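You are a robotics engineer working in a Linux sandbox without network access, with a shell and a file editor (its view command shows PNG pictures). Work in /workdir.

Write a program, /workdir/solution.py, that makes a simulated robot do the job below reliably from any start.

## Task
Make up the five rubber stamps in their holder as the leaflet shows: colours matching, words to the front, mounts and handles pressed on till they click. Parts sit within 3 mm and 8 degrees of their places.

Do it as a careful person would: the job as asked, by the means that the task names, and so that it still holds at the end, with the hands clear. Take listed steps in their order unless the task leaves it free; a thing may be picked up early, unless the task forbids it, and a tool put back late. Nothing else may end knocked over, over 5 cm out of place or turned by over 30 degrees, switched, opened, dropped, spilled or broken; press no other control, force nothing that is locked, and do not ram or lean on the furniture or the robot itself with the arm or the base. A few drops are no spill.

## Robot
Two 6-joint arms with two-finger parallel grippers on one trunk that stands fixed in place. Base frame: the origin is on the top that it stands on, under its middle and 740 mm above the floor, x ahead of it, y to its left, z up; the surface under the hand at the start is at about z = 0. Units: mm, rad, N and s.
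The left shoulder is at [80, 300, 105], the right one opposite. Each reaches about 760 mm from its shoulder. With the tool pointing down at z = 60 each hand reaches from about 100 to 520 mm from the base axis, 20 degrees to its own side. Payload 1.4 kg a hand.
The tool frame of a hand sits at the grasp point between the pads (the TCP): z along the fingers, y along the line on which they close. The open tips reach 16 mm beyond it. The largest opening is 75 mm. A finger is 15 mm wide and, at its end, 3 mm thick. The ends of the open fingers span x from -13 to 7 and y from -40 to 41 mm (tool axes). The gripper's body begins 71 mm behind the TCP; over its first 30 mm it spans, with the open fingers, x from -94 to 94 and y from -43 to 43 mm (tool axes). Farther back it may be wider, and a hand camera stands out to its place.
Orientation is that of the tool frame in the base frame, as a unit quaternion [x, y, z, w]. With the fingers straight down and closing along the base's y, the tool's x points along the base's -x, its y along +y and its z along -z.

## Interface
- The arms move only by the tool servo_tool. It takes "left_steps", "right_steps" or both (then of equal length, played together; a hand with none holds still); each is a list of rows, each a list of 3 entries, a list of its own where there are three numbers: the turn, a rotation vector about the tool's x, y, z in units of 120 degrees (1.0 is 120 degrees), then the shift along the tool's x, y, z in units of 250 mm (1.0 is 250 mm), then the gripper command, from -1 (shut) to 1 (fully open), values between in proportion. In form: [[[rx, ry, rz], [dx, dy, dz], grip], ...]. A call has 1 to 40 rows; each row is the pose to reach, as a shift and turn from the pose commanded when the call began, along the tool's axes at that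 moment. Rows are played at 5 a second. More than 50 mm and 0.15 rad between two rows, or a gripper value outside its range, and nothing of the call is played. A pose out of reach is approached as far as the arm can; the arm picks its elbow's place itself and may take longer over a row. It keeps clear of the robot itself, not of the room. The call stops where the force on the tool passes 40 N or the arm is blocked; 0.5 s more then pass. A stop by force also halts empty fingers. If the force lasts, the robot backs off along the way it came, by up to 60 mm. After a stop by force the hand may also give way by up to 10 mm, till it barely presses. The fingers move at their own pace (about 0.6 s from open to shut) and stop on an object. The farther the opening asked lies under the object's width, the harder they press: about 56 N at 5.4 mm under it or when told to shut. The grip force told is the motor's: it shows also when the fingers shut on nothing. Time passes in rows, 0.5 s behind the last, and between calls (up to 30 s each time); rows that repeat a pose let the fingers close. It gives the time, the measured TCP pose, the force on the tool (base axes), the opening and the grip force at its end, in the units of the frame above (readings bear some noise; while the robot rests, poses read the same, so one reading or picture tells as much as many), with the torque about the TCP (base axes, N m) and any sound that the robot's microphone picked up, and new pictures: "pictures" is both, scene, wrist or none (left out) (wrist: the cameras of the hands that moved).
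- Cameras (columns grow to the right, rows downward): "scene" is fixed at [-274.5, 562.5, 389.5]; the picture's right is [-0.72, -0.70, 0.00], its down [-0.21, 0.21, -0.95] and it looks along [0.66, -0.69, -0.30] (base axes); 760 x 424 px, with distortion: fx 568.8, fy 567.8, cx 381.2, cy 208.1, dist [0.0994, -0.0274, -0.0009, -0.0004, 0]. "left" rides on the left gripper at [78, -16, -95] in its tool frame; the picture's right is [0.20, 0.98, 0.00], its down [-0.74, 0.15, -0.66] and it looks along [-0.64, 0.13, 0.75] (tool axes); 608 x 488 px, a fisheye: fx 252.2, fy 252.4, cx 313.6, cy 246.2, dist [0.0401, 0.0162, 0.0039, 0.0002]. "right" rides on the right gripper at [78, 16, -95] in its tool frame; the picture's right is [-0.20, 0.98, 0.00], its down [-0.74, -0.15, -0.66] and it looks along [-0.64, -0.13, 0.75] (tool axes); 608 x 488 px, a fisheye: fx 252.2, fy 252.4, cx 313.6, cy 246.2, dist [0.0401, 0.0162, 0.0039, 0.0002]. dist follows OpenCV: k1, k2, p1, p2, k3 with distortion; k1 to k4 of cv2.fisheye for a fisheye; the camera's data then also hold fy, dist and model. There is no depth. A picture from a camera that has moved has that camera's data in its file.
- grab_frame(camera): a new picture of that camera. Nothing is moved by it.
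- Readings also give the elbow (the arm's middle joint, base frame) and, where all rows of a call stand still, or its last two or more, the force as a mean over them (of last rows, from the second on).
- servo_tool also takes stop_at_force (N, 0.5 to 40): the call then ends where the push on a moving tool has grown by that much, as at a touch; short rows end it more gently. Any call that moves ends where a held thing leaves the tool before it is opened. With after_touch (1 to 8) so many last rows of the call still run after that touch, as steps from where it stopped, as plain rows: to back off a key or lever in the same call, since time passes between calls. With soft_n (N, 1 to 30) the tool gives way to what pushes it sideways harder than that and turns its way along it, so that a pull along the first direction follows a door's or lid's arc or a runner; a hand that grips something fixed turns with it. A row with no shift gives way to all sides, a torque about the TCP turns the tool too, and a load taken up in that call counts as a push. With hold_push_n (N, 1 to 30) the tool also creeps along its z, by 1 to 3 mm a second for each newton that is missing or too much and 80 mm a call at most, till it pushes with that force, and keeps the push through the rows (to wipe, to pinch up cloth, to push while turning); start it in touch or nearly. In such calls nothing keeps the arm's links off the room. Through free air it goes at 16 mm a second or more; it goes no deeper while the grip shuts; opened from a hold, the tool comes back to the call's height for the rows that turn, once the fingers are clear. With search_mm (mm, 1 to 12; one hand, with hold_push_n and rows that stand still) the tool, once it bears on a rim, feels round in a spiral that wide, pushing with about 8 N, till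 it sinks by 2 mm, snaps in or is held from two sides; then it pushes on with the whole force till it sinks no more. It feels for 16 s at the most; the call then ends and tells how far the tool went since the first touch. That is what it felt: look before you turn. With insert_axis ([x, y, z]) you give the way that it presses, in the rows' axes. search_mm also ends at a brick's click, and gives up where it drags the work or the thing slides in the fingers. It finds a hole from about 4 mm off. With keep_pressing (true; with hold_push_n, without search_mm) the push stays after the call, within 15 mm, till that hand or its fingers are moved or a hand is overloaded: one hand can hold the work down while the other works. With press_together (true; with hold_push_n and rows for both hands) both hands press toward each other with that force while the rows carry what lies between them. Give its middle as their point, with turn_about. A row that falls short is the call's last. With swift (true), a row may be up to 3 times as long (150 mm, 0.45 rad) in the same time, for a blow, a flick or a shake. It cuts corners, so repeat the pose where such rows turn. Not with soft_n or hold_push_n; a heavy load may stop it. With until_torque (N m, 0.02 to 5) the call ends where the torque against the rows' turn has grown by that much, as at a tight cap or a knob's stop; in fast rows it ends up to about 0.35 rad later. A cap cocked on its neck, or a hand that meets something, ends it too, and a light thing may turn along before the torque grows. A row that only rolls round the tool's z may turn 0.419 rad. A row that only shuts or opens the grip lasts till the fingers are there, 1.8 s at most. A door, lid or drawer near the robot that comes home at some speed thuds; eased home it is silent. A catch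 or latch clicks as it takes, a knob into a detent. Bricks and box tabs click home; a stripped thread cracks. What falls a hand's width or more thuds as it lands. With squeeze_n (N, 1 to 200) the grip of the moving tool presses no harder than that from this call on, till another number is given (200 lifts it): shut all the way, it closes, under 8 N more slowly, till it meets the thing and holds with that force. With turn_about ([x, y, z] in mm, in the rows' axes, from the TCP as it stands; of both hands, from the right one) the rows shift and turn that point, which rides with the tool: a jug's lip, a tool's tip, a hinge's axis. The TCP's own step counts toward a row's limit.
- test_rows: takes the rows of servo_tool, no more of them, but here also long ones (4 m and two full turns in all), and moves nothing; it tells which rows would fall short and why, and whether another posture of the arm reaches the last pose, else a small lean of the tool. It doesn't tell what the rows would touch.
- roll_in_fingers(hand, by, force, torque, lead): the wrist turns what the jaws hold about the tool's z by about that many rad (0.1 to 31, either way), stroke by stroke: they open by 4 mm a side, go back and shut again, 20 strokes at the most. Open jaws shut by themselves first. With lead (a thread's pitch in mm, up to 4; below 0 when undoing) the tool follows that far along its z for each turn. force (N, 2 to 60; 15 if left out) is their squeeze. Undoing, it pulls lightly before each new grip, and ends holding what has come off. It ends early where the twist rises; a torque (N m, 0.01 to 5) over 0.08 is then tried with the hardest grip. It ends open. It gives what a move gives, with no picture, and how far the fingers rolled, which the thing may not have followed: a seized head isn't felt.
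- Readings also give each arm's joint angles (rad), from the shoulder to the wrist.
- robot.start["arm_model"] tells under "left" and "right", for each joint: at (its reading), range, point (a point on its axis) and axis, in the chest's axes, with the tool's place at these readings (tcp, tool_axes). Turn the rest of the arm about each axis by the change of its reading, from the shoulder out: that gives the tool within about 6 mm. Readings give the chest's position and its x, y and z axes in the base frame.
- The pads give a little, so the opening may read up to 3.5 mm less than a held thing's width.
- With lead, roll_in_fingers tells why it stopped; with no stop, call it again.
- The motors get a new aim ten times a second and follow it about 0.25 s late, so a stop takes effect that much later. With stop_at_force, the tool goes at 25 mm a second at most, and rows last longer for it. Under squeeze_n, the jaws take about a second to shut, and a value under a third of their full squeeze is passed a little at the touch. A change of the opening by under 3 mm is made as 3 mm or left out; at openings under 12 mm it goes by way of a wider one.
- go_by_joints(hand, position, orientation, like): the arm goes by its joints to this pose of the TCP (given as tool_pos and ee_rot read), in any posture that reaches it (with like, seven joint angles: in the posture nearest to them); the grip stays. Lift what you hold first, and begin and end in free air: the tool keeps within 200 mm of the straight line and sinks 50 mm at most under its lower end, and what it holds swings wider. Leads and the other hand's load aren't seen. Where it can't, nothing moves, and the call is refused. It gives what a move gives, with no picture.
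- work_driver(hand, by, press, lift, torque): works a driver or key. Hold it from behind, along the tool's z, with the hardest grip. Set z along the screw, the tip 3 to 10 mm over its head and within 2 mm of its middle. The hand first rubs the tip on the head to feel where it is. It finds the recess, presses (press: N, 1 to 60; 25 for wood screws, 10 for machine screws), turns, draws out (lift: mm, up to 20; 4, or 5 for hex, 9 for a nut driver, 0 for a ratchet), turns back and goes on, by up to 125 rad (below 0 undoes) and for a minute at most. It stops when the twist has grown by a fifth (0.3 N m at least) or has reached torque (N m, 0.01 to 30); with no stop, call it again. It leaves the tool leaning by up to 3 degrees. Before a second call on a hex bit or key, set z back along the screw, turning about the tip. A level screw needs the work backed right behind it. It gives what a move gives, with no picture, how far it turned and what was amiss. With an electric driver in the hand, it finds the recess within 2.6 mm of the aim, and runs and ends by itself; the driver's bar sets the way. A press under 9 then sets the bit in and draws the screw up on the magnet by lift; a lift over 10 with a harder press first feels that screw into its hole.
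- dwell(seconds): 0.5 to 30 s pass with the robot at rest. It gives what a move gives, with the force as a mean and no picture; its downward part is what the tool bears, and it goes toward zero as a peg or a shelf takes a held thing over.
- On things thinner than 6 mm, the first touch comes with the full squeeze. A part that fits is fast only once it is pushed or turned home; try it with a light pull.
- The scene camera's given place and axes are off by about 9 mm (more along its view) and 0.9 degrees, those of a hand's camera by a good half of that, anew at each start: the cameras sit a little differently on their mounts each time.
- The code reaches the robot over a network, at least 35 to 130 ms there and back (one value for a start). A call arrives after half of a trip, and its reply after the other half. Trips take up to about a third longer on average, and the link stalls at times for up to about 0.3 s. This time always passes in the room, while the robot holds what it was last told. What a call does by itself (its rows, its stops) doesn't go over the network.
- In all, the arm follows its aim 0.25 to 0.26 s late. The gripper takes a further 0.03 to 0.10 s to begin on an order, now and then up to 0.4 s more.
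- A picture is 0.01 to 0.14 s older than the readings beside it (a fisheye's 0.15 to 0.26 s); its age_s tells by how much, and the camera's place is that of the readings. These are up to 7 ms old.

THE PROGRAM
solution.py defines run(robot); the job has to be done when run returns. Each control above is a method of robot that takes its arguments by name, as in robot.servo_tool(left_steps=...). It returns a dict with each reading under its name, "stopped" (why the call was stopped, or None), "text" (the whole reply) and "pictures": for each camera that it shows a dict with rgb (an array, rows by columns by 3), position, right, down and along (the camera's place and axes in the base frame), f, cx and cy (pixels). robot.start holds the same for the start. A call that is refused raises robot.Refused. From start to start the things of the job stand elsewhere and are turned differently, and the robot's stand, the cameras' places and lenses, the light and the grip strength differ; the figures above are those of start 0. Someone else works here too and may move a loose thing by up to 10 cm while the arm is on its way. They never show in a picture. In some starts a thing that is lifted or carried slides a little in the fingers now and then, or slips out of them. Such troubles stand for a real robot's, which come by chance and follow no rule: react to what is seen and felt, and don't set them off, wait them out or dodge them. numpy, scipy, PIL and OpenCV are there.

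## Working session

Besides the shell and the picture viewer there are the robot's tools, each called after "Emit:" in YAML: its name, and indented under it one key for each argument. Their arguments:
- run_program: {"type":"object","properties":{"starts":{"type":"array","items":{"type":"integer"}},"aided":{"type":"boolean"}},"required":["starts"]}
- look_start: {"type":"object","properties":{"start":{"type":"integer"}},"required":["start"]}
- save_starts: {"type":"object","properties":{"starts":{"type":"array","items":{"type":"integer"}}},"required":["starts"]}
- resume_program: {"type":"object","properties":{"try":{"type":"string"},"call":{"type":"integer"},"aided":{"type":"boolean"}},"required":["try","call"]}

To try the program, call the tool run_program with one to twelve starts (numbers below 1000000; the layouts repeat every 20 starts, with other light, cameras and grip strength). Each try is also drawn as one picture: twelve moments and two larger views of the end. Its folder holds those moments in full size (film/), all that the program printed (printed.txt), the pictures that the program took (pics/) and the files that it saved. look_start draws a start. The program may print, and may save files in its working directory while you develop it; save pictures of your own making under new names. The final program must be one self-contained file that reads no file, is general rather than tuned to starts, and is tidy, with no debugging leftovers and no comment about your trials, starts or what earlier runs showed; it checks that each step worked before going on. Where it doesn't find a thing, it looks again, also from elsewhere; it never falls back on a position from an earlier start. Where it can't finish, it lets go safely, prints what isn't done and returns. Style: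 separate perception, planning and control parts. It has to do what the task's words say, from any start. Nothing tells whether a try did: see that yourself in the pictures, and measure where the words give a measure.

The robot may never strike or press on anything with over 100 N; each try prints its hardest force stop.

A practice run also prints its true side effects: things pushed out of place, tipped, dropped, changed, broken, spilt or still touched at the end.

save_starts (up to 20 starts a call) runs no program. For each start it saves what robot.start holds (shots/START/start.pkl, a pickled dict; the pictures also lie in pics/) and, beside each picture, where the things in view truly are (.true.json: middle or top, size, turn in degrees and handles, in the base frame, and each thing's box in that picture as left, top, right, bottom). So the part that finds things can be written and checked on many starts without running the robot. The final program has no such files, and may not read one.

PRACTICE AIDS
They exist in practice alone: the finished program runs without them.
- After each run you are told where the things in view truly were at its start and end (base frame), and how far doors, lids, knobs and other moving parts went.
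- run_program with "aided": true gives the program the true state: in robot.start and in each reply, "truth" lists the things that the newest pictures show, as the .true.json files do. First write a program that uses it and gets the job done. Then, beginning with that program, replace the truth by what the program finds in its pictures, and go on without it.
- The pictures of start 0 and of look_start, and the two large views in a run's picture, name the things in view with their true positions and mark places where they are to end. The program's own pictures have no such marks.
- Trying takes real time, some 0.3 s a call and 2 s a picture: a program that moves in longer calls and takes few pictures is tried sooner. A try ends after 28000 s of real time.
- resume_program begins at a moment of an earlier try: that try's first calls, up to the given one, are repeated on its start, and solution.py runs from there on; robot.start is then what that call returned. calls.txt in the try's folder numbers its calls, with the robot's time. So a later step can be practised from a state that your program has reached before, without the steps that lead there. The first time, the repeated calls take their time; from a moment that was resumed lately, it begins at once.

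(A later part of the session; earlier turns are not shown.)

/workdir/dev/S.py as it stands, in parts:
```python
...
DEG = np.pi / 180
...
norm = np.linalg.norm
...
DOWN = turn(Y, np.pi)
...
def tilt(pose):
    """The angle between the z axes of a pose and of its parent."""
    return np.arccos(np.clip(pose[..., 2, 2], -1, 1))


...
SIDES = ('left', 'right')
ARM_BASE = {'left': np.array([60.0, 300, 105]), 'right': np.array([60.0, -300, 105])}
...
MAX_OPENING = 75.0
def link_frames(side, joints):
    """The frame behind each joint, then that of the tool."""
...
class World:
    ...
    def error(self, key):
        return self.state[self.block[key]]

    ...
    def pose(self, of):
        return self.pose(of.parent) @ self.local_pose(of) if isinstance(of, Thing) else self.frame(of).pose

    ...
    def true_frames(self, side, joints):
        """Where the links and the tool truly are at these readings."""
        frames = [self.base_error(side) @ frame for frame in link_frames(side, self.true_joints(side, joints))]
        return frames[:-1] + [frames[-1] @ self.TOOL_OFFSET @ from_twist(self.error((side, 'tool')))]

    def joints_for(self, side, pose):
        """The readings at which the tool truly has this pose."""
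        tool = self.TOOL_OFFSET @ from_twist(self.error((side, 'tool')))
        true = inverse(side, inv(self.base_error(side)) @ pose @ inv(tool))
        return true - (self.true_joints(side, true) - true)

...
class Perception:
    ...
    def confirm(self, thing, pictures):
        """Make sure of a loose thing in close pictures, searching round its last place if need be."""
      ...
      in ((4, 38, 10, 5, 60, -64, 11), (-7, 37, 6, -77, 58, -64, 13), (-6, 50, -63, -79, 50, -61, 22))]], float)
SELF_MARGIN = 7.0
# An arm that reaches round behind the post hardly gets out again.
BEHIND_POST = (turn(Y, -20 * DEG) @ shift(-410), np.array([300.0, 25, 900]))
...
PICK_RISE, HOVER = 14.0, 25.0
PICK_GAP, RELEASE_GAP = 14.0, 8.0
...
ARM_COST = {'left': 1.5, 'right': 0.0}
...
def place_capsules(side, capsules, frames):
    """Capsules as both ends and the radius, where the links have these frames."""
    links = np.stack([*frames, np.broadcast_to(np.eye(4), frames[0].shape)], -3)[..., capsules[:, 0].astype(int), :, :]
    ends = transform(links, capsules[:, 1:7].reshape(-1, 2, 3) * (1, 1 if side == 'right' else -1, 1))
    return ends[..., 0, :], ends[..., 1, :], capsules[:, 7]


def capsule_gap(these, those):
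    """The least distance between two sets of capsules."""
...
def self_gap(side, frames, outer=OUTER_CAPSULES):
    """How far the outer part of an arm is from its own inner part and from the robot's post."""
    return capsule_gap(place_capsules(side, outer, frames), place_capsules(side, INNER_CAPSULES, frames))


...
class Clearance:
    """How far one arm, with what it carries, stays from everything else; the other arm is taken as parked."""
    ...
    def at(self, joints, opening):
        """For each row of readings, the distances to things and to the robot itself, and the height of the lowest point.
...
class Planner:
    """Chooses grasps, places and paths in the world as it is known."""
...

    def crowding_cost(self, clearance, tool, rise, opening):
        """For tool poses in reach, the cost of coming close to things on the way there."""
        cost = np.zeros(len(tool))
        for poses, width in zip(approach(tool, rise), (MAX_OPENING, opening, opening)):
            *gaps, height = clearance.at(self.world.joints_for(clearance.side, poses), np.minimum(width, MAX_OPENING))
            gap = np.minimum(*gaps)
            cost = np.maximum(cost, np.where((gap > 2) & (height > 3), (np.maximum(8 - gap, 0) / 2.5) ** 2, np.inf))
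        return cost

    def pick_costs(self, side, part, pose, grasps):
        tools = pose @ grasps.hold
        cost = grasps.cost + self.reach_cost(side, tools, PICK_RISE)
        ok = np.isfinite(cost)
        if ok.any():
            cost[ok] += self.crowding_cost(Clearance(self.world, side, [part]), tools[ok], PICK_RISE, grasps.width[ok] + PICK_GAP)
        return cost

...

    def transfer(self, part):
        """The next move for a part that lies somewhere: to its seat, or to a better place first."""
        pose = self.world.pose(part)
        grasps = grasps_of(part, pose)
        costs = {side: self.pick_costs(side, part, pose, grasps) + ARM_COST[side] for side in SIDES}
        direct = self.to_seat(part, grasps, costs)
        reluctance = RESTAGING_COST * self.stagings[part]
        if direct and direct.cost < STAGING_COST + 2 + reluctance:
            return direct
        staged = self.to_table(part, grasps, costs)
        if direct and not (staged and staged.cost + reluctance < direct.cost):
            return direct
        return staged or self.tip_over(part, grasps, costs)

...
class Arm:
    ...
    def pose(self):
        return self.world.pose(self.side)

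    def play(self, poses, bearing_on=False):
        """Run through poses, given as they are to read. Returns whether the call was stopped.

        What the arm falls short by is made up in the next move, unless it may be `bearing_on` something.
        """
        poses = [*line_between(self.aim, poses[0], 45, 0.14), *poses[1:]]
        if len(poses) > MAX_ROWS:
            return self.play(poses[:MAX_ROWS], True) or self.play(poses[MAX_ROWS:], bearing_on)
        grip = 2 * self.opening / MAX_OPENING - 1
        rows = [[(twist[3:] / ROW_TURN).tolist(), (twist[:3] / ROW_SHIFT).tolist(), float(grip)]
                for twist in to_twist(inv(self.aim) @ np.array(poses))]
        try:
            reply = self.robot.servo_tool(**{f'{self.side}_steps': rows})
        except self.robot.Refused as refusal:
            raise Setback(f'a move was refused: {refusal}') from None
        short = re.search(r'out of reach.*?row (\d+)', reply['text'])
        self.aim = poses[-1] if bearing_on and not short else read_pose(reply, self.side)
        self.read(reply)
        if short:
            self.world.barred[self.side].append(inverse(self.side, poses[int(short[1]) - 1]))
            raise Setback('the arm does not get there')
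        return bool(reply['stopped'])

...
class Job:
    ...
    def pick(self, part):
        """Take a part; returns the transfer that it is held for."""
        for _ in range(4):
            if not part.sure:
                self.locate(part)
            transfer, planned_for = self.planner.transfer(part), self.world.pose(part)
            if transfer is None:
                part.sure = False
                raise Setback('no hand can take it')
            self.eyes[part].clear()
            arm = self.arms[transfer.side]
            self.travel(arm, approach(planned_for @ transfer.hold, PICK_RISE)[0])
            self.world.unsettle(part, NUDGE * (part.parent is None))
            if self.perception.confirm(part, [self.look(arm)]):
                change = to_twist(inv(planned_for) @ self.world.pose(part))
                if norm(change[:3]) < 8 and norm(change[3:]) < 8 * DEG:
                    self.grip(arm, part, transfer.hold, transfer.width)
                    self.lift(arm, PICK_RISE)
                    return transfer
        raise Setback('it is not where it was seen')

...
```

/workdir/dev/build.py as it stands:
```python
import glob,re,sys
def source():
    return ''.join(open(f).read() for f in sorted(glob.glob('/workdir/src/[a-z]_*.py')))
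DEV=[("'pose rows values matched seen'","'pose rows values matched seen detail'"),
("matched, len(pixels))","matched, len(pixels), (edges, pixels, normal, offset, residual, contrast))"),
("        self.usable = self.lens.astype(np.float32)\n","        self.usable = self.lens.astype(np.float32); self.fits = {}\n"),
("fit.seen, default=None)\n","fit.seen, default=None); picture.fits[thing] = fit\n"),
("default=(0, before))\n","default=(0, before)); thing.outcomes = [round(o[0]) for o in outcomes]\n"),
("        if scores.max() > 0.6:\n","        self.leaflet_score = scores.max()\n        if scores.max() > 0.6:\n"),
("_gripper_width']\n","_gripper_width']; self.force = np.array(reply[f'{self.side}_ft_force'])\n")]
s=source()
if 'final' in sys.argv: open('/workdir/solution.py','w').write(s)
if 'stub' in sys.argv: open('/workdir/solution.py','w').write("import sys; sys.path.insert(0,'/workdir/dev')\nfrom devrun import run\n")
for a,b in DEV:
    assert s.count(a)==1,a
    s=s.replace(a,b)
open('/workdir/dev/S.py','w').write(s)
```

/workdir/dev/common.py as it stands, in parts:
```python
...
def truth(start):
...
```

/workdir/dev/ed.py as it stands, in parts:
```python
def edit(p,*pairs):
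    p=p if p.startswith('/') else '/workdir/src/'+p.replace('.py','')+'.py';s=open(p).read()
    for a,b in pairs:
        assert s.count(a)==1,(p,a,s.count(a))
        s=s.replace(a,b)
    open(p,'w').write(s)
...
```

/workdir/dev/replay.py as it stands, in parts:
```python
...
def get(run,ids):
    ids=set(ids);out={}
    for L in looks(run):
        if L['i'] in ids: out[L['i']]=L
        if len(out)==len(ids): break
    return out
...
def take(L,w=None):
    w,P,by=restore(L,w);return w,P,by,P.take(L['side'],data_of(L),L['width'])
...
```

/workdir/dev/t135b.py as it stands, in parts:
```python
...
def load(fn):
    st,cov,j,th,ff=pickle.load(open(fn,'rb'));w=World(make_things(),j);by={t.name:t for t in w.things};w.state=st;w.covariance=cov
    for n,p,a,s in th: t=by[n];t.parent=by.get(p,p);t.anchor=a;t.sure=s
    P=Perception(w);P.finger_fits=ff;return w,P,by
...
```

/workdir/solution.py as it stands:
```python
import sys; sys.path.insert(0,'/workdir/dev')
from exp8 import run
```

```bash
cd /workdir/dev; export OMP_NUM_THREADS=1; python - <<'E'
from common import *
out=pickle.load(open('../runs/041_start161/probe.pkl','rb'))
for side,k,wd,lean,hold,hs,path,res in out:
    s=[]
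    for r in res:
        m=re.search(r'fall short: rows? ([\d, ]+)',r)
        if not m: s.append('ok' if 'REF' not in r else r[:40]);continue
        row=int(re.search(r'row (\d+)',r)[1]);J=path[row-1]
        s.append('h%s g%.0f'%(hs[row-16] if row>15 else 'lead%d'%row,self_gap(side,link_frames(side,J))))
    print(side[0],'w%.0f lean %.0f'%(wd,lean),hold.round(0),'gap@0 %.0f'%self_gap(side,link_frames(side,path[15+7])),s)
print(set(re.sub(r'[\d.]+','N',r) for o in out for r in o[-1]))
E
```

```text
l w56 lean 20 [ 0. 13. 22.] gap@0 7 ['h14.0 g4', 'h14.0 g4', 'h14.0 g4']
l w56 lean 20 [ 0. 13. 24.] gap@0 7 ['hlead14 g44', 'hlead14 g44', 'hlead14 g44']
l w26 lean 44 [-27.   0.  21.] gap@0 4 ['hlead9 g63', 'hlead9 g63', 'hlead9 g63']
l w26 lean 44 [-27.   0.  23.] gap@0 4 ['hlead9 g63', 'hlead9 g63', 'hlead9 g63']
l w26 lean 37 [-26.   0.  23.] gap@0 2 ['hlead10 g61', 'hlead10 g61', 'hlead10 g61']
l w26 lean 37 [-26.   0.  22.] gap@0 2 ['hlead11 g57', 'hlead11 g57', 'hlead11 g57']
l w56 lean 30 [ 0. 15. 24.] gap@0 1 ['hlead10 g57', 'hlead10 g57', 'hlead10 g57']
l w56 lean 30 [ 0. 15. 22.] gap@0 0 ['hlead10 g57', 'hlead10 g57', 'hlead10 g57']
l w56 lean 10 [ 0. 11. 23.] gap@0 0 ['h0.0 g0', 'h0.0 g0', 'h0.0 g0']
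l w56 lean 20 [ 0.  8. 22.] gap@0 3 ['h14.0 g-0', 'h14.0 g-0', 'h14.0 g-0']
l w56 lean 20 [ 0.  8. 24.] gap@0 2 ['hlead14 g48', 'hlead14 g48', 'hlead14 g48']
l w56 lean 30 [ 0. 10. 24.] gap@0 -0 ['hlead10 g56', 'hlead10 g56', 'hlead10 g56']
l w26 lean 30 [-25.   0.  24.] gap@0 1 ['hlead12 g52', 'hlead12 g52', 'hlead12 g52']
l w56 lean 30 [ 0. 10. 22.] gap@0 -0 ['hlead10 g55', 'hlead10 g55', 'hlead10 g55']
l w26 lean 30 [-25.   0.  22.] gap@0 1 ['hlead13 g49', 'hlead13 g49', 'hlead13 g49']
l w26 lean 20 [-23.   0.  22.] gap@0 1 ['h14.0 g-2', 'h14.0 g-2', 'h14.0 g-2']
l w26 lean 20 [-23.   0.  24.] gap@0 0 ['h14.0 g-2', 'h14.0 g-2', 'h14.0 g-2']
l w56 lean 10 [ 0.  6. 23.] gap@0 -3 ['hlead15 g8', 'hlead15 g8', 'hlead15 g8']
l w56 lean 30 [ 0.  6. 24.] gap@0 -2 ['hlead10 g54', 'hlead10 g54', 'hlead10 g54']
l w56 lean 30 [ 0.  6. 22.] gap@0 -1 ['hlead10 g54', 'hlead10 g54', 'hlead10 g54']
l w26 lean 10 [-22.   0.  23.] gap@0 -1 ['h14.0 g-3', 'h14.0 g-3', 'h14.0 g-3']
l w26 lean 0 [-20.   0.  22.] gap@0 -3 ['hlead15 g-0', 'hlead15 g-0', 'hlead15 g-0']
l w26 lean 30 [-14.  -2.  24.] gap@0 4 ['hlead15 g-4', 'hlead15 g-4', 'hlead15 g-4']
l w26 lean 30 [-14.  -2.  22.] gap@0 4 ['hlead15 g-4', 'hlead15 g-4', 'hlead15 g-4']
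l w56 lean 20 [ 0.  4. 22.] gap@0 -1 ['h14.0 g-4', 'h14.0 g-4', 'h14.0 g-4']
l w56 lean 20 [ 0.  4. 24.] gap@0 -2 ['hlead14 g45', 'hlead14 g45', 'hlead14 g45']
l w26 lean 7 [-18.   0.  23.] gap@0 -5 ['hlead15 g-3', 'hlead15 g-3', 'hlead15 g-3']
l w26 lean 44 [-17.   0.  21.] gap@0 -5 ['hlead9 g61', 'hlead9 g61', 'hlead9 g61']
l w56 lean 10 [ 0.  2. 23.] gap@0 -5 ['hlead15 g4', 'hlead15 g4', 'hlead15 g4']
l w26 lean 44 [-17.   0.  23.] gap@0 -6 ['hlead9 g60', 'hlead9 g60', 'hlead9 g60']
l w26 lean 14 [-17.   0.  24.] gap@0 -7 ['hlead15 g-4', 'hlead15 g-4', 'hlead15 g-4']
l w56 lean 37 [ 0.  7. 23.] gap@0 -7 ['hlead8 g58', 'hlead8 g58', 'hlead8 g58']
l w56 lean 37 [ 0. 11. 22.] gap@0 -7 ['hlead8 g59', 'hlead8 g59', 'hlead8 g59']
l w56 lean 30 [ 0.  1. 24.] gap@0 -6 ['hlead10 g52', 'hlead10 g52', 'hlead10 g52']
l w56 lean 30 [ 0.  1. 22.] gap@0 -5 ['hlead11 g52', 'hlead11 g52', 'hlead11 g52']
l w26 lean 37 [-16.   0.  23.] gap@0 -7 ['hlead11 g51', 'hlead11 g51', 'hlead11 g51']
l w56 lean 37 [ 0.  2. 23.] gap@0 -7 ['hlead9 g56', 'hlead9 g56', 'hlead9 g56']
l w26 lean 37 [-16.   0.  22.] gap@0 -7 ['hlead11 g51', 'hlead11 g51', 'hlead11 g51']
l w56 lean 37 [ 0.  7. 22.] gap@0 -8 ['hlead9 g57', 'hlead9 g57', 'hlead9 g57']
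l w56 lean 37 [ 0.  2. 22.] gap@0 -9 ['hlead9 g56', 'hlead9 g56', 'hlead9 g56']
l w56 lean 20 [ 0. -1. 22.] gap@0 -5 ['hlead15 g5', 'hlead15 g5', 'hlead15 g5']
l w26 lean 22 [-15.   0.  24.] gap@0 -9 ['hlead15 g-5', 'hlead15 g-5', 'hlead15 g-5']
l w56 lean 20 [ 0. -1. 24.] gap@0 -6 ['hlead14 g43', 'hlead14 g43', 'hlead14 g43']
l w26 lean 37 [-13.  -2.  23.] gap@0 -1 ['hlead15 g-9', 'hlead15 g-9', 'hlead15 g-9']
l w56 lean 10 [ 0. -3. 23.] gap@0 -8 ['hlead15 g0', 'hlead15 g0', 'hlead15 g0']
r w56 lean 14 [ 0. 12. 24.] gap@0 12 ['h2.0 g12', 'h2.0 g12', 'h2.0 g12']
r w56 lean 22 [ 0.  9. 24.] gap@0 11 ['h-2.0 g11', 'h-2.0 g11', 'h-2.0 g11']
r w56 lean 22 [ 0.  9. 22.] gap@0 11 ['h0.0 g11', 'h0.0 g11', 'h0.0 g11']
r w56 lean 37 [ 2. 15. 23.] gap@0 11 ['h14.0 g14', 'h14.0 g14', 'h14.0 g14']
r w56 lean 37 [ 2. 15. 22.] gap@0 11 ['h14.0 g13', 'h14.0 g13', 'h14.0 g13']
r w56 lean 22 [ 0. 13. 24.] gap@0 10 ['ok', 'ok', 'ok']
r w56 lean 7 [ 0. 10. 23.] gap@0 10 ['hlead14 g30', 'hlead14 g30', 'hlead14 g30']
r w56 lean 22 [ 0. 13. 22.] gap@0 9 ['ok', 'ok', 'ok']
r w56 lean 14 [ 0.  7. 24.] gap@0 9 ['h10.0 g11', 'h10.0 g11', 'h10.0 g11']
r w56 lean 30 [ 2. 14. 24.] gap@0 9 ['h14.0 g11', 'h14.0 g11', 'h14.0 g11']
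r w56 lean 30 [ 2. 14. 22.] gap@0 9 ['h14.0 g11', 'h14.0 g11', 'h14.0 g11']
r w56 lean 30 [ 0.  6. 24.] gap@0 8 ['h-8.0 g8', 'h-8.0 g8', 'h-8.0 g8']
r w56 lean 37 [ 2. 11. 23.] gap@0 8 ['h14.0 g11', 'h14.0 g11', 'h14.0 g11']
r w56 lean 22 [ 0.  4. 24.] gap@0 8 ['h10.0 g9', 'h10.0 g9', 'h10.0 g9']
r w56 lean 30 [ 0.  6. 22.] gap@0 8 ['h-6.0 g8', 'h-6.0 g8', 'h-6.0 g8']
r w56 lean 37 [ 2. 11. 22.] gap@0 8 ['h14.0 g10', 'h14.0 g10', 'h14.0 g10']
r w56 lean 22 [ 0.  4. 22.] gap@0 8 ['h12.0 g9', 'h12.0 g9', 'h12.0 g9']
r w56 lean 44 [ 2. 12. 23.] gap@0 10 ['hlead15 g7', 'hlead15 g7', 'hlead15 g7']
r w56 lean 7 [ 0.  6. 23.] gap@0 7 ['hlead14 g26', 'hlead14 g26', 'hlead14 g26']
r w56 lean 44 [ 2.  7. 23.] gap@0 7 ['h14.0 g10', 'h14.0 g10', 'h14.0 g10']
r w56 lean 44 [ 2.  7. 21.] gap@0 7 ['h14.0 g10', 'h14.0 g10', 'h14.0 g10']
r w56 lean 44 [ 2. 12. 21.] gap@0 10 ['hlead15 g7', 'hlead15 g7', 'hlead15 g7']
r w56 lean 14 [ 0.  3. 24.] gap@0 6 ['h14.0 g8', 'h14.0 g8', 'h14.0 g8']
r w56 lean 30 [ 2. 10. 24.] gap@0 6 ['h14.0 g8', 'h14.0 g8', 'h14.0 g8']
r w56 lean 30 [ 2. 10. 22.] gap@0 6 ['h14.0 g8', 'h14.0 g8', 'h14.0 g8']
r w56 lean 30 [ 0.  1. 22.] gap@0 6 ['h14.0 g7', 'h14.0 g7', 'h14.0 g7']
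r w56 lean 30 [ 0.  1. 24.] gap@0 6 ['h14.0 g7', 'h14.0 g7', 'h14.0 g7']
r w56 lean 37 [ 2.  6. 23.] gap@0 5 ['h14.0 g8', 'h14.0 g8', 'h14.0 g8']
r w56 lean 37 [ 2.  6. 22.] gap@0 5 ['h14.0 g8', 'h14.0 g8', 'h14.0 g8']
r w56 lean 22 [ 0. -0. 24.] gap@0 5 ['h14.0 g6', 'h14.0 g6', 'h14.0 g6']
r w56 lean 44 [ 2. 16. 23.] gap@0 8 ['hlead15 g5', 'hlead15 g5', 'hlead15 g5']
r w56 lean 22 [ 0. -0. 22.] gap@0 5 ['h14.0 g5', 'h14.0 g5', 'h14.0 g5']
r w56 lean 7 [ 0.  1. 23.] gap@0 5 ['hlead14 g19', 'hlead14 g19', 'hlead14 g19']
r w56 lean 44 [ 2.  3. 23.] gap@0 4 ['h14.0 g8', 'h14.0 g8', 'h14.0 g8']
r w56 lean 44 [ 2. 16. 21.] gap@0 7 ['hlead15 g4', 'hlead15 g4', 'hlead15 g4']
r w56 lean 44 [ 2.  3. 21.] gap@0 4 ['h14.0 g7', 'h14.0 g7', 'h14.0 g7']
r w56 lean 30 [ 0. 10. 24.] gap@0 4 ['ok', 'ok', 'ok']
r w56 lean 30 [ 0. 10. 22.] gap@0 4 ['ok', 'ok', 'ok']
r w56 lean 30 [ 2.  5. 24.] gap@0 3 ['h14.0 g6', 'h14.0 g6', 'h14.0 g6']
r w56 lean 14 [ 0. -2. 24.] gap@0 3 ['hlead14 g41', 'hlead14 g41', 'hlead14 g41']
r w56 lean 30 [ 2.  5. 22.] gap@0 3 ['h14.0 g5', 'h14.0 g5', 'h14.0 g5']
r w56 lean 30 [ 0. -4. 22.] gap@0 3 ['h14.0 g4', 'h14.0 g4', 'h14.0 g4']
r w56 lean 37 [ 2.  2. 23.] gap@0 3 ['h14.0 g6', 'h14.0 g6', 'h14.0 g6']
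r w56 lean 30 [ 0. -4. 24.] gap@0 3 ['h14.0 g4', 'h14.0 g4', 'h14.0 g4']
{"left hand would fall short: row N, N, N, N, N, N, N (row N: the arm would meet the robot's body; short by N mm and N rad; no clear posture reaches the last pose from here; it does with the tool turned by [N, N, N] rad about the base axes)", "right hand would fall short: row N, N, N, N, N, N, N, N, N, N, N, N, N (row N: the arm would meet the robot's body; short by N mm and N rad; no clear posture reaches the last pose from here; it does with the tool turned by [-N, N, N] rad about the base axes)", 'every row is in reach', 'left hand would fall short: row N, N, N, N, N, N, N, N, N, N, N, N, N, N, N, N (row N: joint N at its end (N is at the shoulder); short by N mm and N rad; no clear posture reaches the last pose from here; it does with the tool turned by [N, N, N] rad about the base axes)', 'left hand would fall short: row N, N, N, N, N (row N: joint N at its end (N is at the shoulder); short by N mm and N rad; another posture of the arm reaches the last pose)', "left hand would fall short: row N, N, N, N, N, N, N, N, N, N, N, N, N, N (row N: the arm would meet the robot's body; short by N mm and N rad; another posture of the arm reaches the last pose)", "left hand would fall short: row N (row N: the arm would meet the robot's body; short by N mm and N rad; another posture of the arm reaches the last pose)", 'left hand would fall short: row N, N, N, N, N, N, N, N, N, N, N, N, N, N, N (row N: joint N at its end (N is at the shoulder); short by N mm and N rad; another posture of the arm reaches the last pose)', "right hand would fall short: row N, N, N, N, N, N, N, N, N, N, N, N (row N: the arm would meet the robot's body; short by N mm and N rad; no clear posture reaches the last pose from here)",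 'left hand would fall short: row N, N, N, N, N, N, N, N, N, N, N, N, N (row N: joint N at its end (N is at the shoulder); short by N mm and N rad; no clear posture reaches the last pose from here; it does with the tool turned by [N, N, N] rad about the base axes)', 'left hand would fall short: row N, N, N, N, N, N (row N: joint N at its end (N is at the shoulder); short by N mm and N rad; another posture of the arm reaches the last pose)', 'left hand would fall short: row N, N, N, N, N, N, N, N, N, N, N, N, N, N, N, N, N, N (row N: joint N at its end (N is at the shoulder); short by N mm and N rad; another posture of the arm reaches the last pose)', 'left hand would fall short: row N, N, N, N, N, N, N, N, N, N, N, N, N, N, N, N, N, N, N (row N: joint N at its end (N is at the shoulder); short by N mm and N rad; no clear posture reaches the last pose from here; it does with the tool turned by [N, N, N] rad about the base axes)', "right hand would fall short: row N, N, N, N, N, N, N, N, N, N, N, N, N, N (row N: the arm would meet the robot's body; short by N mm and N rad; no clear posture reaches the last pose from here)", "right hand would fall short: row N, N, N, N, N, N (row N: the arm would meet the robot's body; short by N mm and N rad; no clear posture reaches the last pose from here; it does with the tool turned by [N, -N, -N] rad about the base axes)", 'left hand would fall short: row N, N, N, N, N, N, N, N, N, N, N, N, N, N, N, N, N, N, N, N, N, N (row N: joint N at its end (N is at the shoulder); short by N mm and N rad; no clear posture reaches the last pose from here; it does with the tool turned by [N, N, N] rad about the base axes)', "right hand would fall short: row N, N, N (row N: the arm would meet the robot's body; short by N mm and N rad; no clear posture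 reaches the last pose from here; it does with the tool turned by [N, N, N] rad about the base axes)", 'left hand would fall short: row N, N, N, N, N, N, N, N, N, N, N, N, N, N, N, N, N, N, N, N (row N: joint N at its end (N is at the shoulder); short by N mm and N rad; no clear posture reaches the last pose from here; it does with the tool turned by [N, N, N] rad about the base axes)', "left hand would fall short: row N, N, N, N, N, N (row N: the arm would meet the robot's body; short by N mm and N rad; another posture of the arm reaches the last pose)", 'left hand would fall short: row N, N, N, N, N, N, N, N, N, N, N, N, N, N, N, N, N, N, N, N, N (row N: joint N at its end (N is at the shoulder); short by N mm and N rad; no clear posture reaches the last pose from here; it does with the tool turned by [N, N, N] rad about the base axes)', 'right hand would fall short: row N, N, N, N, N, N, N, N, N, N, N, N, N, N, N, N (row N: the arm would meet the other arm; short by N mm and N rad; no clear posture reaches the last pose from here; it does with the tool turned by [N, -N, -N] rad about the base axes)', "left hand would fall short: row N, N, N, N, N, N, N, N, N, N, N, N, N, N, N (row N: the arm would meet the robot's body; short by N mm and N rad; another posture of the arm reaches the last pose)", 'left hand would fall short: row N, N, N, N, N, N, N, N, N, N, N, N (row N: joint N at its end (N is at the shoulder); short by N mm and N rad; no clear posture reaches the last pose from here; it does with the tool turned by [N, N, N] rad about the base axes)', "left hand would fall short: row N, N, N, N, N, N, N, N, N, N, N, N, N, N, N (row N: the arm would meet the robot's body; short by N mm and N rad; no clear posture reaches the last pose from here; it does with the tool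 turned by [-N, N, N] rad about the base axes)", 'left hand would fall short: row N (row N: joint N at its end (N is at the shoulder); short by N mm and N rad; another posture of the arm reaches the last pose)', 'left hand would fall short: row N, N, N, N, N, N, N, N, N, N, N, N, N, N, N, N, N, N (row N: joint N at its end (N is at the shoulder); short by N mm and N rad; no clear posture reaches the last pose from here; it does with the tool turned by [N, N, N] rad about the base axes)', "right hand would fall short: row N, N, N, N, N, N, N (row N: the arm would meet the robot's body; short by N mm and N rad; no clear posture reaches the last pose from here; it does with the tool turned by [N, -N, -N] rad about the base axes)", 'left hand would fall short: row N, N, N, N, N, N, N, N, N, N, N, N, N, N, N, N, N, N, N, N, N (row N: joint N at its end (N is at the shoulder); short by N mm and N rad; another posture of the arm reaches the last pose)', 'left hand would fall short: row N, N, N, N, N, N, N (row N: joint N at its end (N is at the shoulder); short by N mm and N rad; another posture of the arm reaches the last pose)', "left hand would fall short: row N, N, N, N, N, N, N, N, N, N, N, N, N, N, N (row N: the arm would meet the robot's body; short by N mm and N rad; no clear posture reaches the last pose from here; it does with the tool turned by [-N, N, -N] rad about the base axes)", "right hand would fall short: row N, N, N, N, N, N, N, N, N, N, N, N, N, N, N (row N: the arm would meet the robot's body; short by N mm and N rad; no clear posture reaches the last pose from here)", "left hand would fall short: row N, N, N, N, N, N, N, N, N, N, N, N, N, N, N (row N: the arm would meet the robot's body; short by N mm and N rad; no clear posture reaches the last pose from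 here)", "right hand would fall short: row N, N, N, N, N, N, N, N, N, N, N, N, N (row N: the arm would meet the robot's body; short by N mm and N rad; no clear posture reaches the last pose from here)", "left hand would fall short: row N, N, N, N, N, N, N, N, N, N, N, N, N, N, N (row N: the arm would meet the robot's body; short by N mm and N rad; no clear posture reaches the last pose from here; it does with the tool turned by [N, N, N] rad about the base axes)", 'right hand would fall short: row N, N, N, N, N, N, N, N, N, N, N, N, N, N, N, N (row N: the arm would meet the other arm; short by N mm and N rad; no clear posture reaches the last pose from here)', "right hand would fall short: row N, N, N, N, N, N, N, N, N, N, N, N, N, N (row N: the arm would meet the robot's body; short by N mm and N rad; no clear posture reaches the last pose from here; it does with the tool turned by [N, N, N] rad about the base axes)", 'left hand would fall short: row N, N, N, N (row N: joint N at its end (N is at the shoulder); short by N mm and N rad; another posture of the arm reaches the last pose)', "right hand would fall short: row N, N, N, N, N, N, N, N (row N: the arm would meet the robot's body; short by N mm and N rad; no clear posture reaches the last pose from here; it does with the tool turned by [N, N, N] rad about the base axes)", 'left hand would fall short: row N, N, N, N, N, N, N, N, N, N, N, N, N, N, N, N, N, N, N, N (row N: joint N at its end (N is at the shoulder); short by N mm and N rad; another posture of the arm reaches the last pose)'}
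```

```bash
cd /workdir/dev; export OMP_NUM_THREADS=1; cat ed.py; python - <<'E'
from ed import *
edit('g_planning',
("SELF_MARGIN = 7.0\n","SELF_MARGIN, SELF_LEEWAY = 7.0, 6.0\n"),
('''    def crowding_cost(self, clearance, tool, rise, opening):
        """For tool poses in reach, the cost of coming close to things on the way there."""
''','''    def crowding_cost(self, clearance, tool, rise, opening, leeway=0):
        """For tool poses in reach, the cost of coming close to things, or to the robot less a leeway, on the way there."""
'''),
('''            *gaps, height = clearance.at(self.world.joints_for(clearance.side, poses), np.minimum(width, MAX_OPENING))
            gap = np.minimum(*gaps)
''','''            gap, own_gap, height = clearance.at(self.world.joints_for(clearance.side, poses), np.minimum(width, MAX_OPENING))
            gap = np.minimum(gap, own_gap + leeway)
'''),
('''    def pick_costs(self, side, part, pose, grasps):
''','''    def pick_costs(self, side, part, pose, grasps, leeway=0):
'''),
('''            cost[ok] += self.crowding_cost(Clearance(self.world, side, [part]), tools[ok], PICK_RISE, grasps.width[ok] + PICK_GAP)
''','''            clearance = Clearance(self.world, side, [part])
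            cost[ok] += self.crowding_cost(clearance, tools[ok], PICK_RISE, grasps.width[ok] + PICK_GAP, leeway)
'''),
('''    def transfer(self, part):
''','''    def transfer(self, part, leeway=0):
'''),
('''        costs = {side: self.pick_costs(side, part, pose, grasps) + ARM_COST[side] for side in SIDES}
''','''        costs = {side: self.pick_costs(side, part, pose, grasps, leeway) + ARM_COST[side] for side in SIDES}
'''))
edit('i_job',
('''            transfer, planned_for = self.planner.transfer(part), self.world.pose(part)
''','''            planned_for = self.world.pose(part)
            transfer = self.planner.transfer(part) or self.planner.transfer(part, SELF_LEEWAY)
'''))
E
python build.py; cat > t94.py <<'E'
from replay import *
out=pickle.load(open('../runs/041_start161/probe.pkl','rb'))
L=get('040_start161',[21])[21]
w,P,by,pic=take(L);part=by['blue die'];P.confirm(part,[pic]);pl=Planner(w)
for n in range(10):
    t=pl.transfer(part) or pl.transfer(part,SELF_LEEWAY)
    if t is None: print('none');break
    tool=w.pose(part)@t.hold;J=w.joints_for(t.side,tool)
    o=min([o for o in out if o[0]==t.side],key=lambda o:norm(o[6][22]-J));r=o[-1][0];m=re.search(r'row (\d+)',r)
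    print(t.side,'w',t.width,'lean %.0f'%(tilt(tool@DOWN)/DEG),t.hold[:3,3].round(),'cost %.1f'%t.cost,t.onto and t.onto.name,'match %.3f'%norm(o[6][22]-J),'refused at', m and (o[5][int(m[1])-16] if int(m[1])>15 else 'lead'))
    w.barred[t.side].append(o[6][int(m[1])-1] if m else J)
E
python t94.py
```

```text
def edit(p,*pairs):
    p=p if p.startswith('/') else '/workdir/src/'+p.replace('.py','')+'.py';s=open(p).read()
    for a,b in pairs:
        assert s.count(a)==1,(p,a,s.count(a))
        s=s.replace(a,b)
    open(p,'w').write(s)
def between(p,a,b,new):
    p=p if p.startswith('/') else '/workdir/src/'+p.replace('.py','')+'.py';s=open(p).read()
    assert s.count(a)==1,(a,s.count(a));i=s.index(a);j=s.index(b,i)
    open(p,'w').write(s[:i]+new+s[j:])
right w 56.0 lean 14 [ 0. 12. 24.] cost 12.5 None match 0.000 refused at 2.0
right w 56.0 lean 22 [ 0.  4. 24.] cost 8.5 None match 0.000 refused at 10.0
left w 56.0 lean 20 [ 0. 13. 22.] cost 14.4 None match 0.001 refused at 14.0
right w 56.0 lean 30 [ 2. 14. 24.] cost 24.6 None match 0.000 refused at 14.0
right w 56.0 lean 37 [ 2. 11. 23.] cost 25.8 None match 0.000 refused at 14.0
none
```

```bash
cd /workdir/dev; export OMP_NUM_THREADS=1; cat > t95.py <<'E'
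from replay import *
out=pickle.load(open('../runs/041_start161/probe.pkl','rb'))
L=get('040_start161',[21])[21]
w,P,by,pic=take(L);part=by['blue die'];P.confirm(part,[pic]);pl=Planner(w)
for side,k,wd,lean,hold,hs,path,res in out:
    m=re.search(r'fall short: row ([\d, ]+)',res[0]);rows=[int(x) for x in re.findall(r'\d+',m[1])] if m else []
    if any(15<=r<=24 for r in rows): continue
    J=path[14:24];cl=Clearance(w,side,[part])
    oa=capsule_gap(place_capsules(side,OUTER_CAPSULES,w.true_frames(side,J)),cl.other_arm)
    print(side,'w%.0f lean %.0f'%(wd,lean),hold.round(),rows,'read %.0f true %.0f other %.0f'%(self_gap(side,link_frames(side,J)).min(),self_gap(side,w.true_frames(side,J)).min(),oa.min()))
E
python t95.py; ls -d ../runs/*/probe.pkl; cat t46.py | head -60
```

```text
left w56 lean 20 [ 0. 13. 24.] [14] read 4 true 4 other 190
left w26 lean 44 [-27.   0.  23.] [9, 10, 11, 12, 13, 14] read 3 true 0 other 334
left w26 lean 37 [-26.   0.  23.] [10, 11, 12, 13, 14] read 1 true -0 other 332
left w26 lean 37 [-26.   0.  22.] [11, 12, 13, 14] read 1 true 0 other 332
right w56 lean 22 [ 0. 13. 24.] [] read 9 true -5 other 31
right w56 lean 22 [ 0. 13. 22.] [] read 9 true -5 other 31
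right w56 lean 30 [ 0.  6. 24.] [27, 28, 29] read 8 true -8 other 36
right w56 lean 30 [ 0.  6. 22.] [26, 28, 29] read 8 true -8 other 36
right w56 lean 30 [ 0. 10. 24.] [] read 4 true -13 other 41
right w56 lean 30 [ 0. 10. 22.] [] read 4 true -13 other 41
../runs/021_start19/probe.pkl
../runs/021_start8/probe.pkl
../runs/022_start0/probe.pkl
../runs/022_start1/probe.pkl
../runs/041_start161/probe.pkl
from t43 import *
B,F,ng=load();(m,s),off=pickle.load(open('self.pkl','rb'));M=Model(m,s,ng);n=0
for f in sorted(glob.glob('/workdir/runs/022_start*/probe.pkl')):
    for sd,path,text,oj in pickle.load(open(f,'rb')):
        mm=re.search(r'\(row (\d+): the arm would meet',text)
        if not mm or int(mm[1])<12: continue
        if sd=='left': path=path*(-1,1,1,1,-1,-1)+(0,0,0,0,np.pi,0)
        k=int(mm[1])-1;g=M.gap(M.x,M.prep(np.c_[path,0*path[:,0]]))
        if g[k]>15 and n<9:
            n+=1;print(sd,text[27:70],'...',text[text.index('('):][:110]);print('  ',g.round().astype(int)[5:],(path[8]/DEG).round(),(path[-1]/DEG).round())
```

```bash
cd /workdir/dev; export OMP_NUM_THREADS=1; cat >> t95.py <<'E'
    for fr,name in ((link_frames(side,J),'read'),(w.true_frames(side,J),'true')):
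        A=place_capsules(side,OUTER_CAPSULES,fr);B=place_capsules(side,INNER_CAPSULES,fr)
        G=np.array([[capsule_gap((A[0][:,[i]],A[1][:,[i]],A[2][[i]]),(B[0][:,[k]],B[1][:,[k]],B[2][[k]])).min() for k in range(len(B[2]))] for i in range(len(A[2]))])
        print('     ',name,[(int(G[:,k].argmin()),round(G[:,k].min())) for k in range(G.shape[1])])
print(w.error(('right','joints'))/DEG,w.error(('right','base')),w.error(('left','joints'))/DEG)
E
python t95.py; python - <<'E'
import cv2,glob
fs=sorted(glob.glob('/workdir/runs/041_start161/film/*'));print(fs[:3],len(fs))
E
```

```text
left w56 lean 20 [ 0. 13. 24.] [14] read 4 true 4 other 190
      read [(5, 19), (1, 13), (1, 21), (9, 4), (1, 174), (4, 39), (4, 18)]
      true [(5, 6), (1, 4), (1, 8), (9, 24), (1, 171), (4, 39), (4, 22)]
left w26 lean 44 [-27.   0.  23.] [9, 10, 11, 12, 13, 14] read 3 true 0 other 334
      read [(9, 94), (9, 116), (9, 123), (6, 3), (11, 276), (6, 55), (6, 61)]
      true [(9, 86), (9, 109), (9, 115), (6, 0), (5, 269), (6, 69), (0, 63)]
left w26 lean 37 [-26.   0.  23.] [10, 11, 12, 13, 14] read 1 true -0 other 332
      read [(9, 94), (9, 115), (9, 122), (6, 1), (11, 277), (6, 52), (6, 58)]
      true [(9, 86), (9, 106), (9, 113), (6, 0), (5, 269), (6, 65), (0, 62)]
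left w26 lean 37 [-26.   0.  22.] [11, 12, 13, 14] read 1 true 0 other 332
      read [(9, 94), (9, 115), (9, 122), (6, 1), (11, 277), (6, 53), (6, 59)]
      true [(9, 85), (9, 106), (9, 113), (6, 0), (5, 269), (6, 66), (0, 62)]
right w56 lean 22 [ 0. 13. 24.] [] read 9 true -5 other 31
      read [(4, 25), (4, 9), (4, 13), (4, 241), (7, 14), (0, 254), (0, 58)]
      true [(4, 16), (4, -5), (4, 5), (4, 220), (10, 12), (0, 253), (0, 58)]
right w56 lean 22 [ 0. 13. 22.] [] read 9 true -5 other 31
      read [(4, 23), (4, 9), (4, 13), (4, 241), (7, 14), (0, 254), (0, 58)]
      true [(4, 15), (4, -5), (4, 5), (4, 219), (10, 12), (0, 253), (0, 58)]
right w56 lean 30 [ 0.  6. 24.] [27, 28, 29] read 8 true -8 other 36
      read [(4, 13), (4, 8), (4, 11), (4, 236), (7, 9), (0, 247), (0, 60)]
      true [(4, 0), (4, -8), (4, -3), (4, 213), (10, 9), (0, 246), (0, 60)]
right w56 lean 30 [ 0.  6. 22.] [26, 28, 29] read 8 true -8 other 36
      read [(4, 11), (4, 8), (4, 11), (4, 236), (7, 9), (0, 246), (0, 60)]
      true [(4, -1), (4, -8), (4, -3), (4, 213), (10, 9), (0, 246), (0, 60)]
right w56 lean 30 [ 0. 10. 24.] [] read 4 true -13 other 41
      read [(4, 10), (4, 4), (4, 7), (4, 233), (7, 13), (0, 245), (0, 61)]
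      true [(4, -2), (4, -13), (4, -7), (4, 209), (10, 13), (0, 245), (0, 61)]
right w56 lean 30 [ 0. 10. 22.] [] read 4 true -13 other 41
      read [(4, 9), (4, 4), (4, 7), (4, 232), (7, 13), (0, 245), (0, 61)]
      true [(4, -4), (4, -13), (4, -7), (4, 209), (10, 13), (0, 244), (0, 61)]
[-0.1  -0.11  0.65  3.58 -1.24 -2.79] [19.9   2.45 -1.37 -0.   -0.   -0.  ] [-0.13 -0.01  0.15 -4.35 -0.91  1.52]
['/workdir/runs/041_start161/film/00_0s.png', '/workdir/runs/041_start161/film/01_11s.png', '/workdir/runs/041_start161/film/02_23s.png'] 12
```

View /workdir/runs/041_start161/film.png

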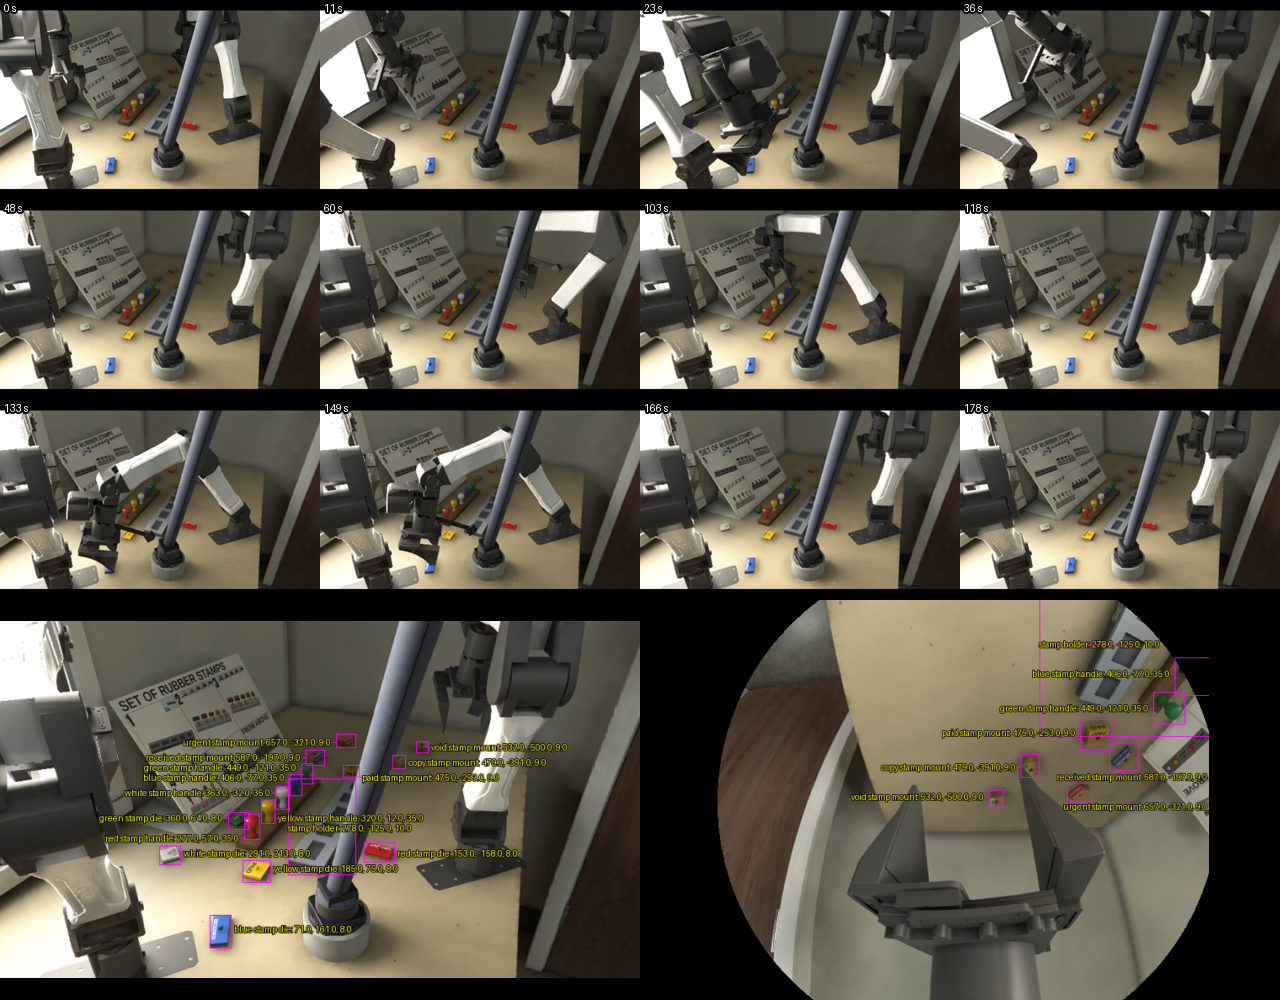

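```bash
cd /workdir/dev; export OMP_NUM_THREADS=1; grep -n "def die_shape" -A22 ../src/b_shapes.py; grep -n "def mount_shape" -A18 ../src/b_shapes.py; grep -n "def centre_in_hand" -A16 ../src/f_perception.py; grep -n "def follow_held" -A30 ../src/f_perception.py; cat tmap.py; python - <<'E'
from common import *
rows=[]
for s in range(20):
    for n,M in truth(s).items():
        if n.endswith(('die','mount')):
            p=M[:2,3];rows.append((min(norm(p-b[:2]) for b in ARM_BASE.values()),norm(p),s,n,p))
print([(round(r[0]),round(r[1]),r[2],r[3],r[4].tolist()) for r in sorted(rows,key=lambda r:r[0])[:14]])
print([(round(r[0]),round(r[1]),r[2],r[3],r[4].tolist()) for r in sorted(rows,key=lambda r:r[1])[:10]])
print([(round(r[0]),round(r[1]),r[2],r[3],r[4].tolist()) for r in sorted(rows,key=lambda r:r[4][0])[:10]])
E
```

```text
183:def die_shape(colour):
184-    x, y = np.array(FOOTPRINT[colour]) / 2
185-    shape = Shape(4.0)
186-    shape.add_box((2 * x, 2 * y, DIE_HEIGHT), (0, 0, DIE_HEIGHT / 2))
187-    shape.add_box((7, 7, DIE_PEG), (0, 0, DIE_HEIGHT + DIE_PEG / 2))
188-    shape.add_face((0, y / 2 - 2, DIE_HEIGHT), X * x, Y * (y / 2 + 2), colour, (5, 5, 0, 4), (1, 1, 1, 1))
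189-    shape.add_face((0, -y / 2 - 2, DIE_HEIGHT), X * x, Y * (y / 2 - 2), colour, (1.5, 1.5, 1.5, 0), (1, 1, 1, 1))
190-    shape.add_walls(x, y, 5.6, DIE_HEIGHT, colour, (4, 4, 2.5, 2.5), (1, 1, 0, 1))
191-    shape.add_walls(x, y, 1.5, 3.5, 'red', (0, 0, 1.2, 0))
192-    shape.add_face((0, 0, 1.5), X * x, -Y * y, 'red', (2, 2, 2, 2))
193-    return shape.finish()
194-
195-
196-def mount_shape(colour):
197-    x, y = np.array(FOOTPRINT[colour]) / 2
198-    height, label = MOUNT_HEIGHT, -4.5
199-    shape = Shape(4.0)
200-    shape.add_box((2 * x, 2 * y, height), (0, 0, height / 2))
201-    shape.add_face((0, (y + label) / 2, height), X * x, Y * (y - label) / 2, 'wood', (5, 5, 0, 4))
202-    for sign in (-1, 1):
203-        shape.add_edge((sign * 5, label, height), (sign * (x - 1), label, height), Z, Y * 4)
204-    shape.add_face((0, (1 - y + label) / 2, height), X * (x - 1), Y * (y - 1 + label) / 2, colour, (0, 0, 1, 0))
205-    shape.add_face((0, -y, height / 2), X * (x - 1), Z * (height / 2 - 1.5), colour, (0, 0, 1.5, 1.5))
196:def mount_shape(colour):
197-    x, y = np.array(FOOTPRINT[colour]) / 2
198-    height, label = MOUNT_HEIGHT, -4.5
199-    shape = Shape(4.0)
200-    shape.add_box((2 * x, 2 * y, height), (0, 0, height / 2))
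201-    shape.add_face((0, (y + label) / 2, height), X * x, Y * (y - label) / 2, 'wood', (5, 5, 0, 4))
202-    for sign in (-1, 1):
203-        shape.add_edge((sign * 5, label, height), (sign * (x - 1), label, height), Z, Y * 4)
204-    shape.add_face((0, (1 - y + label) / 2, height), X * (x - 1), Y * (y - 1 + label) / 2, colour, (0, 0, 1, 0))
205-    shape.add_face((0, -y, height / 2), X * (x - 1), Z * (height / 2 - 1.5), colour, (0, 0, 1.5, 1.5))
206-    shape.add_walls(x, y, 0, height, 'wood', (5, 5, 5, 5), sides=(X, Y, -X))
207-    shape.add_face((0, 0, 0), X * x, -Y * y, 'wood', (5, 5, 5, 5))
208-    shape.add_circle(Z * height, 4.0, Z, -3)
209-    shape.add_circle(Z * 0, 4.0, -Z, -3)
210-    return shape.finish()
211-
212-
213-def holder_shape():
214-    x, y, height = HOLDER_SIZE[0] / 2, HOLDER_SIZE[1] / 2, HOLDER_SIZE[2]
136:    def centre_in_hand(self, part, hold):
137-        """The fingers bring what they shut on to their middle and square to their pads."""
138-        middle = KNOB_MIDDLE if part.kind == 'handle' else part.shape.boxes[0][0][:3, 3]
139-        now = self.world.local_pose(part) @ shift(*middle)
140-        across = inv(hold)[1, :3] if part.kind == 'handle' else np.eye(3)[np.abs(now[1, :3]).argmax()]
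141-        across = now[:3, :3] @ across * np.sign(now[1, :3] @ across)
142-        square = make_pose(from_twist(np.r_[0, 0, 0, np.cross(across, Y)])[:3, :3] @ now[:3, :3], now[:3, 3] * (1, 0, 1))
143-        rows = np.diag([0, 1 / 0.7, 0, 1 / DEG, 0, 1 / DEG]) @ np.kron(np.eye(2), square[:3, :3])
144-        self.world.correct(lambda: self.world.frame(part).then(shift(*middle)).seen_from(self.world.frame(part.parent)),
145-                           square, rows, np.zeros(6))
146-
147-    def lettering(self, picture, thing):
148-        """For an upright die or mount: above zero if its word is seen at its front, below if at its back."""
149-        pose = self.world.pose(thing)
150-        if thing.kind not in ('die', 'mount') or pose[2, 2] < 0.9:
151-            return 0.0
152-        return float(np.clip(word_side(picture, thing, inv(self.camera(picture)) @ pose), -2, 2))
120:    def follow_held(self, picture, part, creep):
121-        """Follow a part in the fingers. It counts as having slid only if that suits the picture far better, or alone."""
122-        before = self.world.save()
123-        self.world.unsettle(part, SLIDE)
124-        slid, after_slide = self.follow(picture, part), self.world.save()
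125-        self.world.restore(before)
126-        self.world.unsettle(part, creep)
127-        firm = self.follow(picture, part)
128-        is_far_better = slid > 0 and firm < min(slid / 2 - 2, slid - 8)
129-        if firm < 0 and not is_far_better:
130-            firm = self.follow(picture, part, DIM_SHARE)
131-        if is_far_better or firm <= 0 < slid:
132-            self.world.restore(after_slide)
133-            return slid
134-        return firm
135-
136-    def centre_in_hand(self, part, hold):
137-        """The fingers bring what they shut on to their middle and square to their pads."""
138-        middle = KNOB_MIDDLE if part.kind == 'handle' else part.shape.boxes[0][0][:3, 3]
139-        now = self.world.local_pose(part) @ shift(*middle)
140-        across = inv(hold)[1, :3] if part.kind == 'handle' else np.eye(3)[np.abs(now[1, :3]).argmax()]
141-        across = now[:3, :3] @ across * np.sign(now[1, :3] @ across)
142-        square = make_pose(from_twist(np.r_[0, 0, 0, np.cross(across, Y)])[:3, :3] @ now[:3, :3], now[:3, 3] * (1, 0, 1))
143-        rows = np.diag([0, 1 / 0.7, 0, 1 / DEG, 0, 1 / DEG]) @ np.kron(np.eye(2), square[:3, :3])
144-        self.world.correct(lambda: self.world.frame(part).then(shift(*middle)).seen_from(self.world.frame(part.parent)),
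145-                           square, rows, np.zeros(6))
146-
147-    def lettering(self, picture, thing):
148-        """For an upright die or mount: above zero if its word is seen at its front, below if at its back."""
149-        pose = self.world.pose(thing)
150-        if thing.kind not in ('die', 'mount') or pose[2, 2] < 0.9:
from replay import *
from tsurvey import report
ims=[]
for run in sys.argv[1:]:
    w,P,by,pics=survey_pics(run)
    G=np.dstack(np.meshgrid(np.arange(-300,1000,10.),np.arange(-1000,700,10.),0.))
    yes=np.zeros(G.shape[:2]);seen=np.zeros(G.shape[:2])
    for p in pics:
        cam=P.camera(p);px=p.project(transform(inv(cam),G));u=sample(p.usable,px)*(norm(G-cam[:3,3],axis=-1)<800)
        ok=(evidence(sample(p.colour,px),0)>0)
        yes+=u*ok;seen+=u
    m=yes/np.maximum(seen,1);im=np.dstack([m,m,m*(seen>0)+(seen==0)*.4])*255
    im=cv2.resize(im.astype(np.uint8),None,fx=2,fy=2,interpolation=0)
    s=int(run.split('start')[1])%20
    for x,y in ((207,-710),(680,-680)): cv2.circle(im,(int((x+300)/5),int((y+1000)/5)),5,(0,255,255),1)
    im=im[::-1].copy();cv2.putText(im,run,(5,15),0,.5,(0,255,0));ims.append(im)
grid(ims,6)
[(91, 273, 15, 'white die', [129.0, 241.0]), (107, 358, 11, 'green mount', [166.0, -317.0]), (120, 267, 13, 'red die', [150.0, 221.0]), (139, 176, 1, 'blue die', [71.0, 161.0]), (140, 416, 5, 'green mount', [178.0, -376.0]), (146, 162, 13, 'yellow die', [14.0, -161.0]), (152, 447, 11, 'white mount', [155.0, -419.0]), (157, 316, 15, 'yellow die', [205.0, -240.0]), (157, 179, 12, 'white die', [100.0, 148.0]), (157, 283, 8, 'green die', [189.0, -210.0]), (166, 317, 16, 'yellow die', [213.0, -235.0]), (169, 273, 15, 'blue die', [192.0, 194.0]), (170, 141, 18, 'yellow die', [1.0, 141.0]), (170, 220, 1, 'red die', [153.0, -158.0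])]
[(207, 101, 12, 'green die', [38.0, 94.0]), (284, 103, 15, 'green die', [101.0, 19.0]), (230, 114, 19, 'white die', [88.0, 72.0]), (238, 125, 16, 'blue die', [106.0, 66.0]), (200, 133, 9, 'blue die', [86.0, -102.0]), (197, 136, 12, 'yellow die', [87.0, -105.0]), (170, 141, 18, 'yellow die', [1.0, 141.0]), (181, 153, 18, 'white die', [92.0, 122.0]), (146, 162, 13, 'yellow die', [14.0, -161.0]), (208, 164, 12, 'blue die', [-78.0, 144.0])]
[(199, 185, 13, 'white die', [-85.0, 164.0]), (208, 164, 12, 'blue die', [-78.0, 144.0]), (170, 141, 18, 'yellow die', [1.0, 141.0]), (146, 162, 13, 'yellow die', [14.0, -161.0]), (207, 101, 12, 'green die', [38.0, 94.0]), (139, 176, 1, 'blue die', [71.0, 161.0]), (200, 133, 9, 'blue die', [86.0, -102.0]), (197, 136, 12, 'yellow die', [87.0, -105.0]), (230, 114, 19, 'white die', [88.0, 72.0]), (181, 153, 18, 'white die', [92.0, 122.0])]
```

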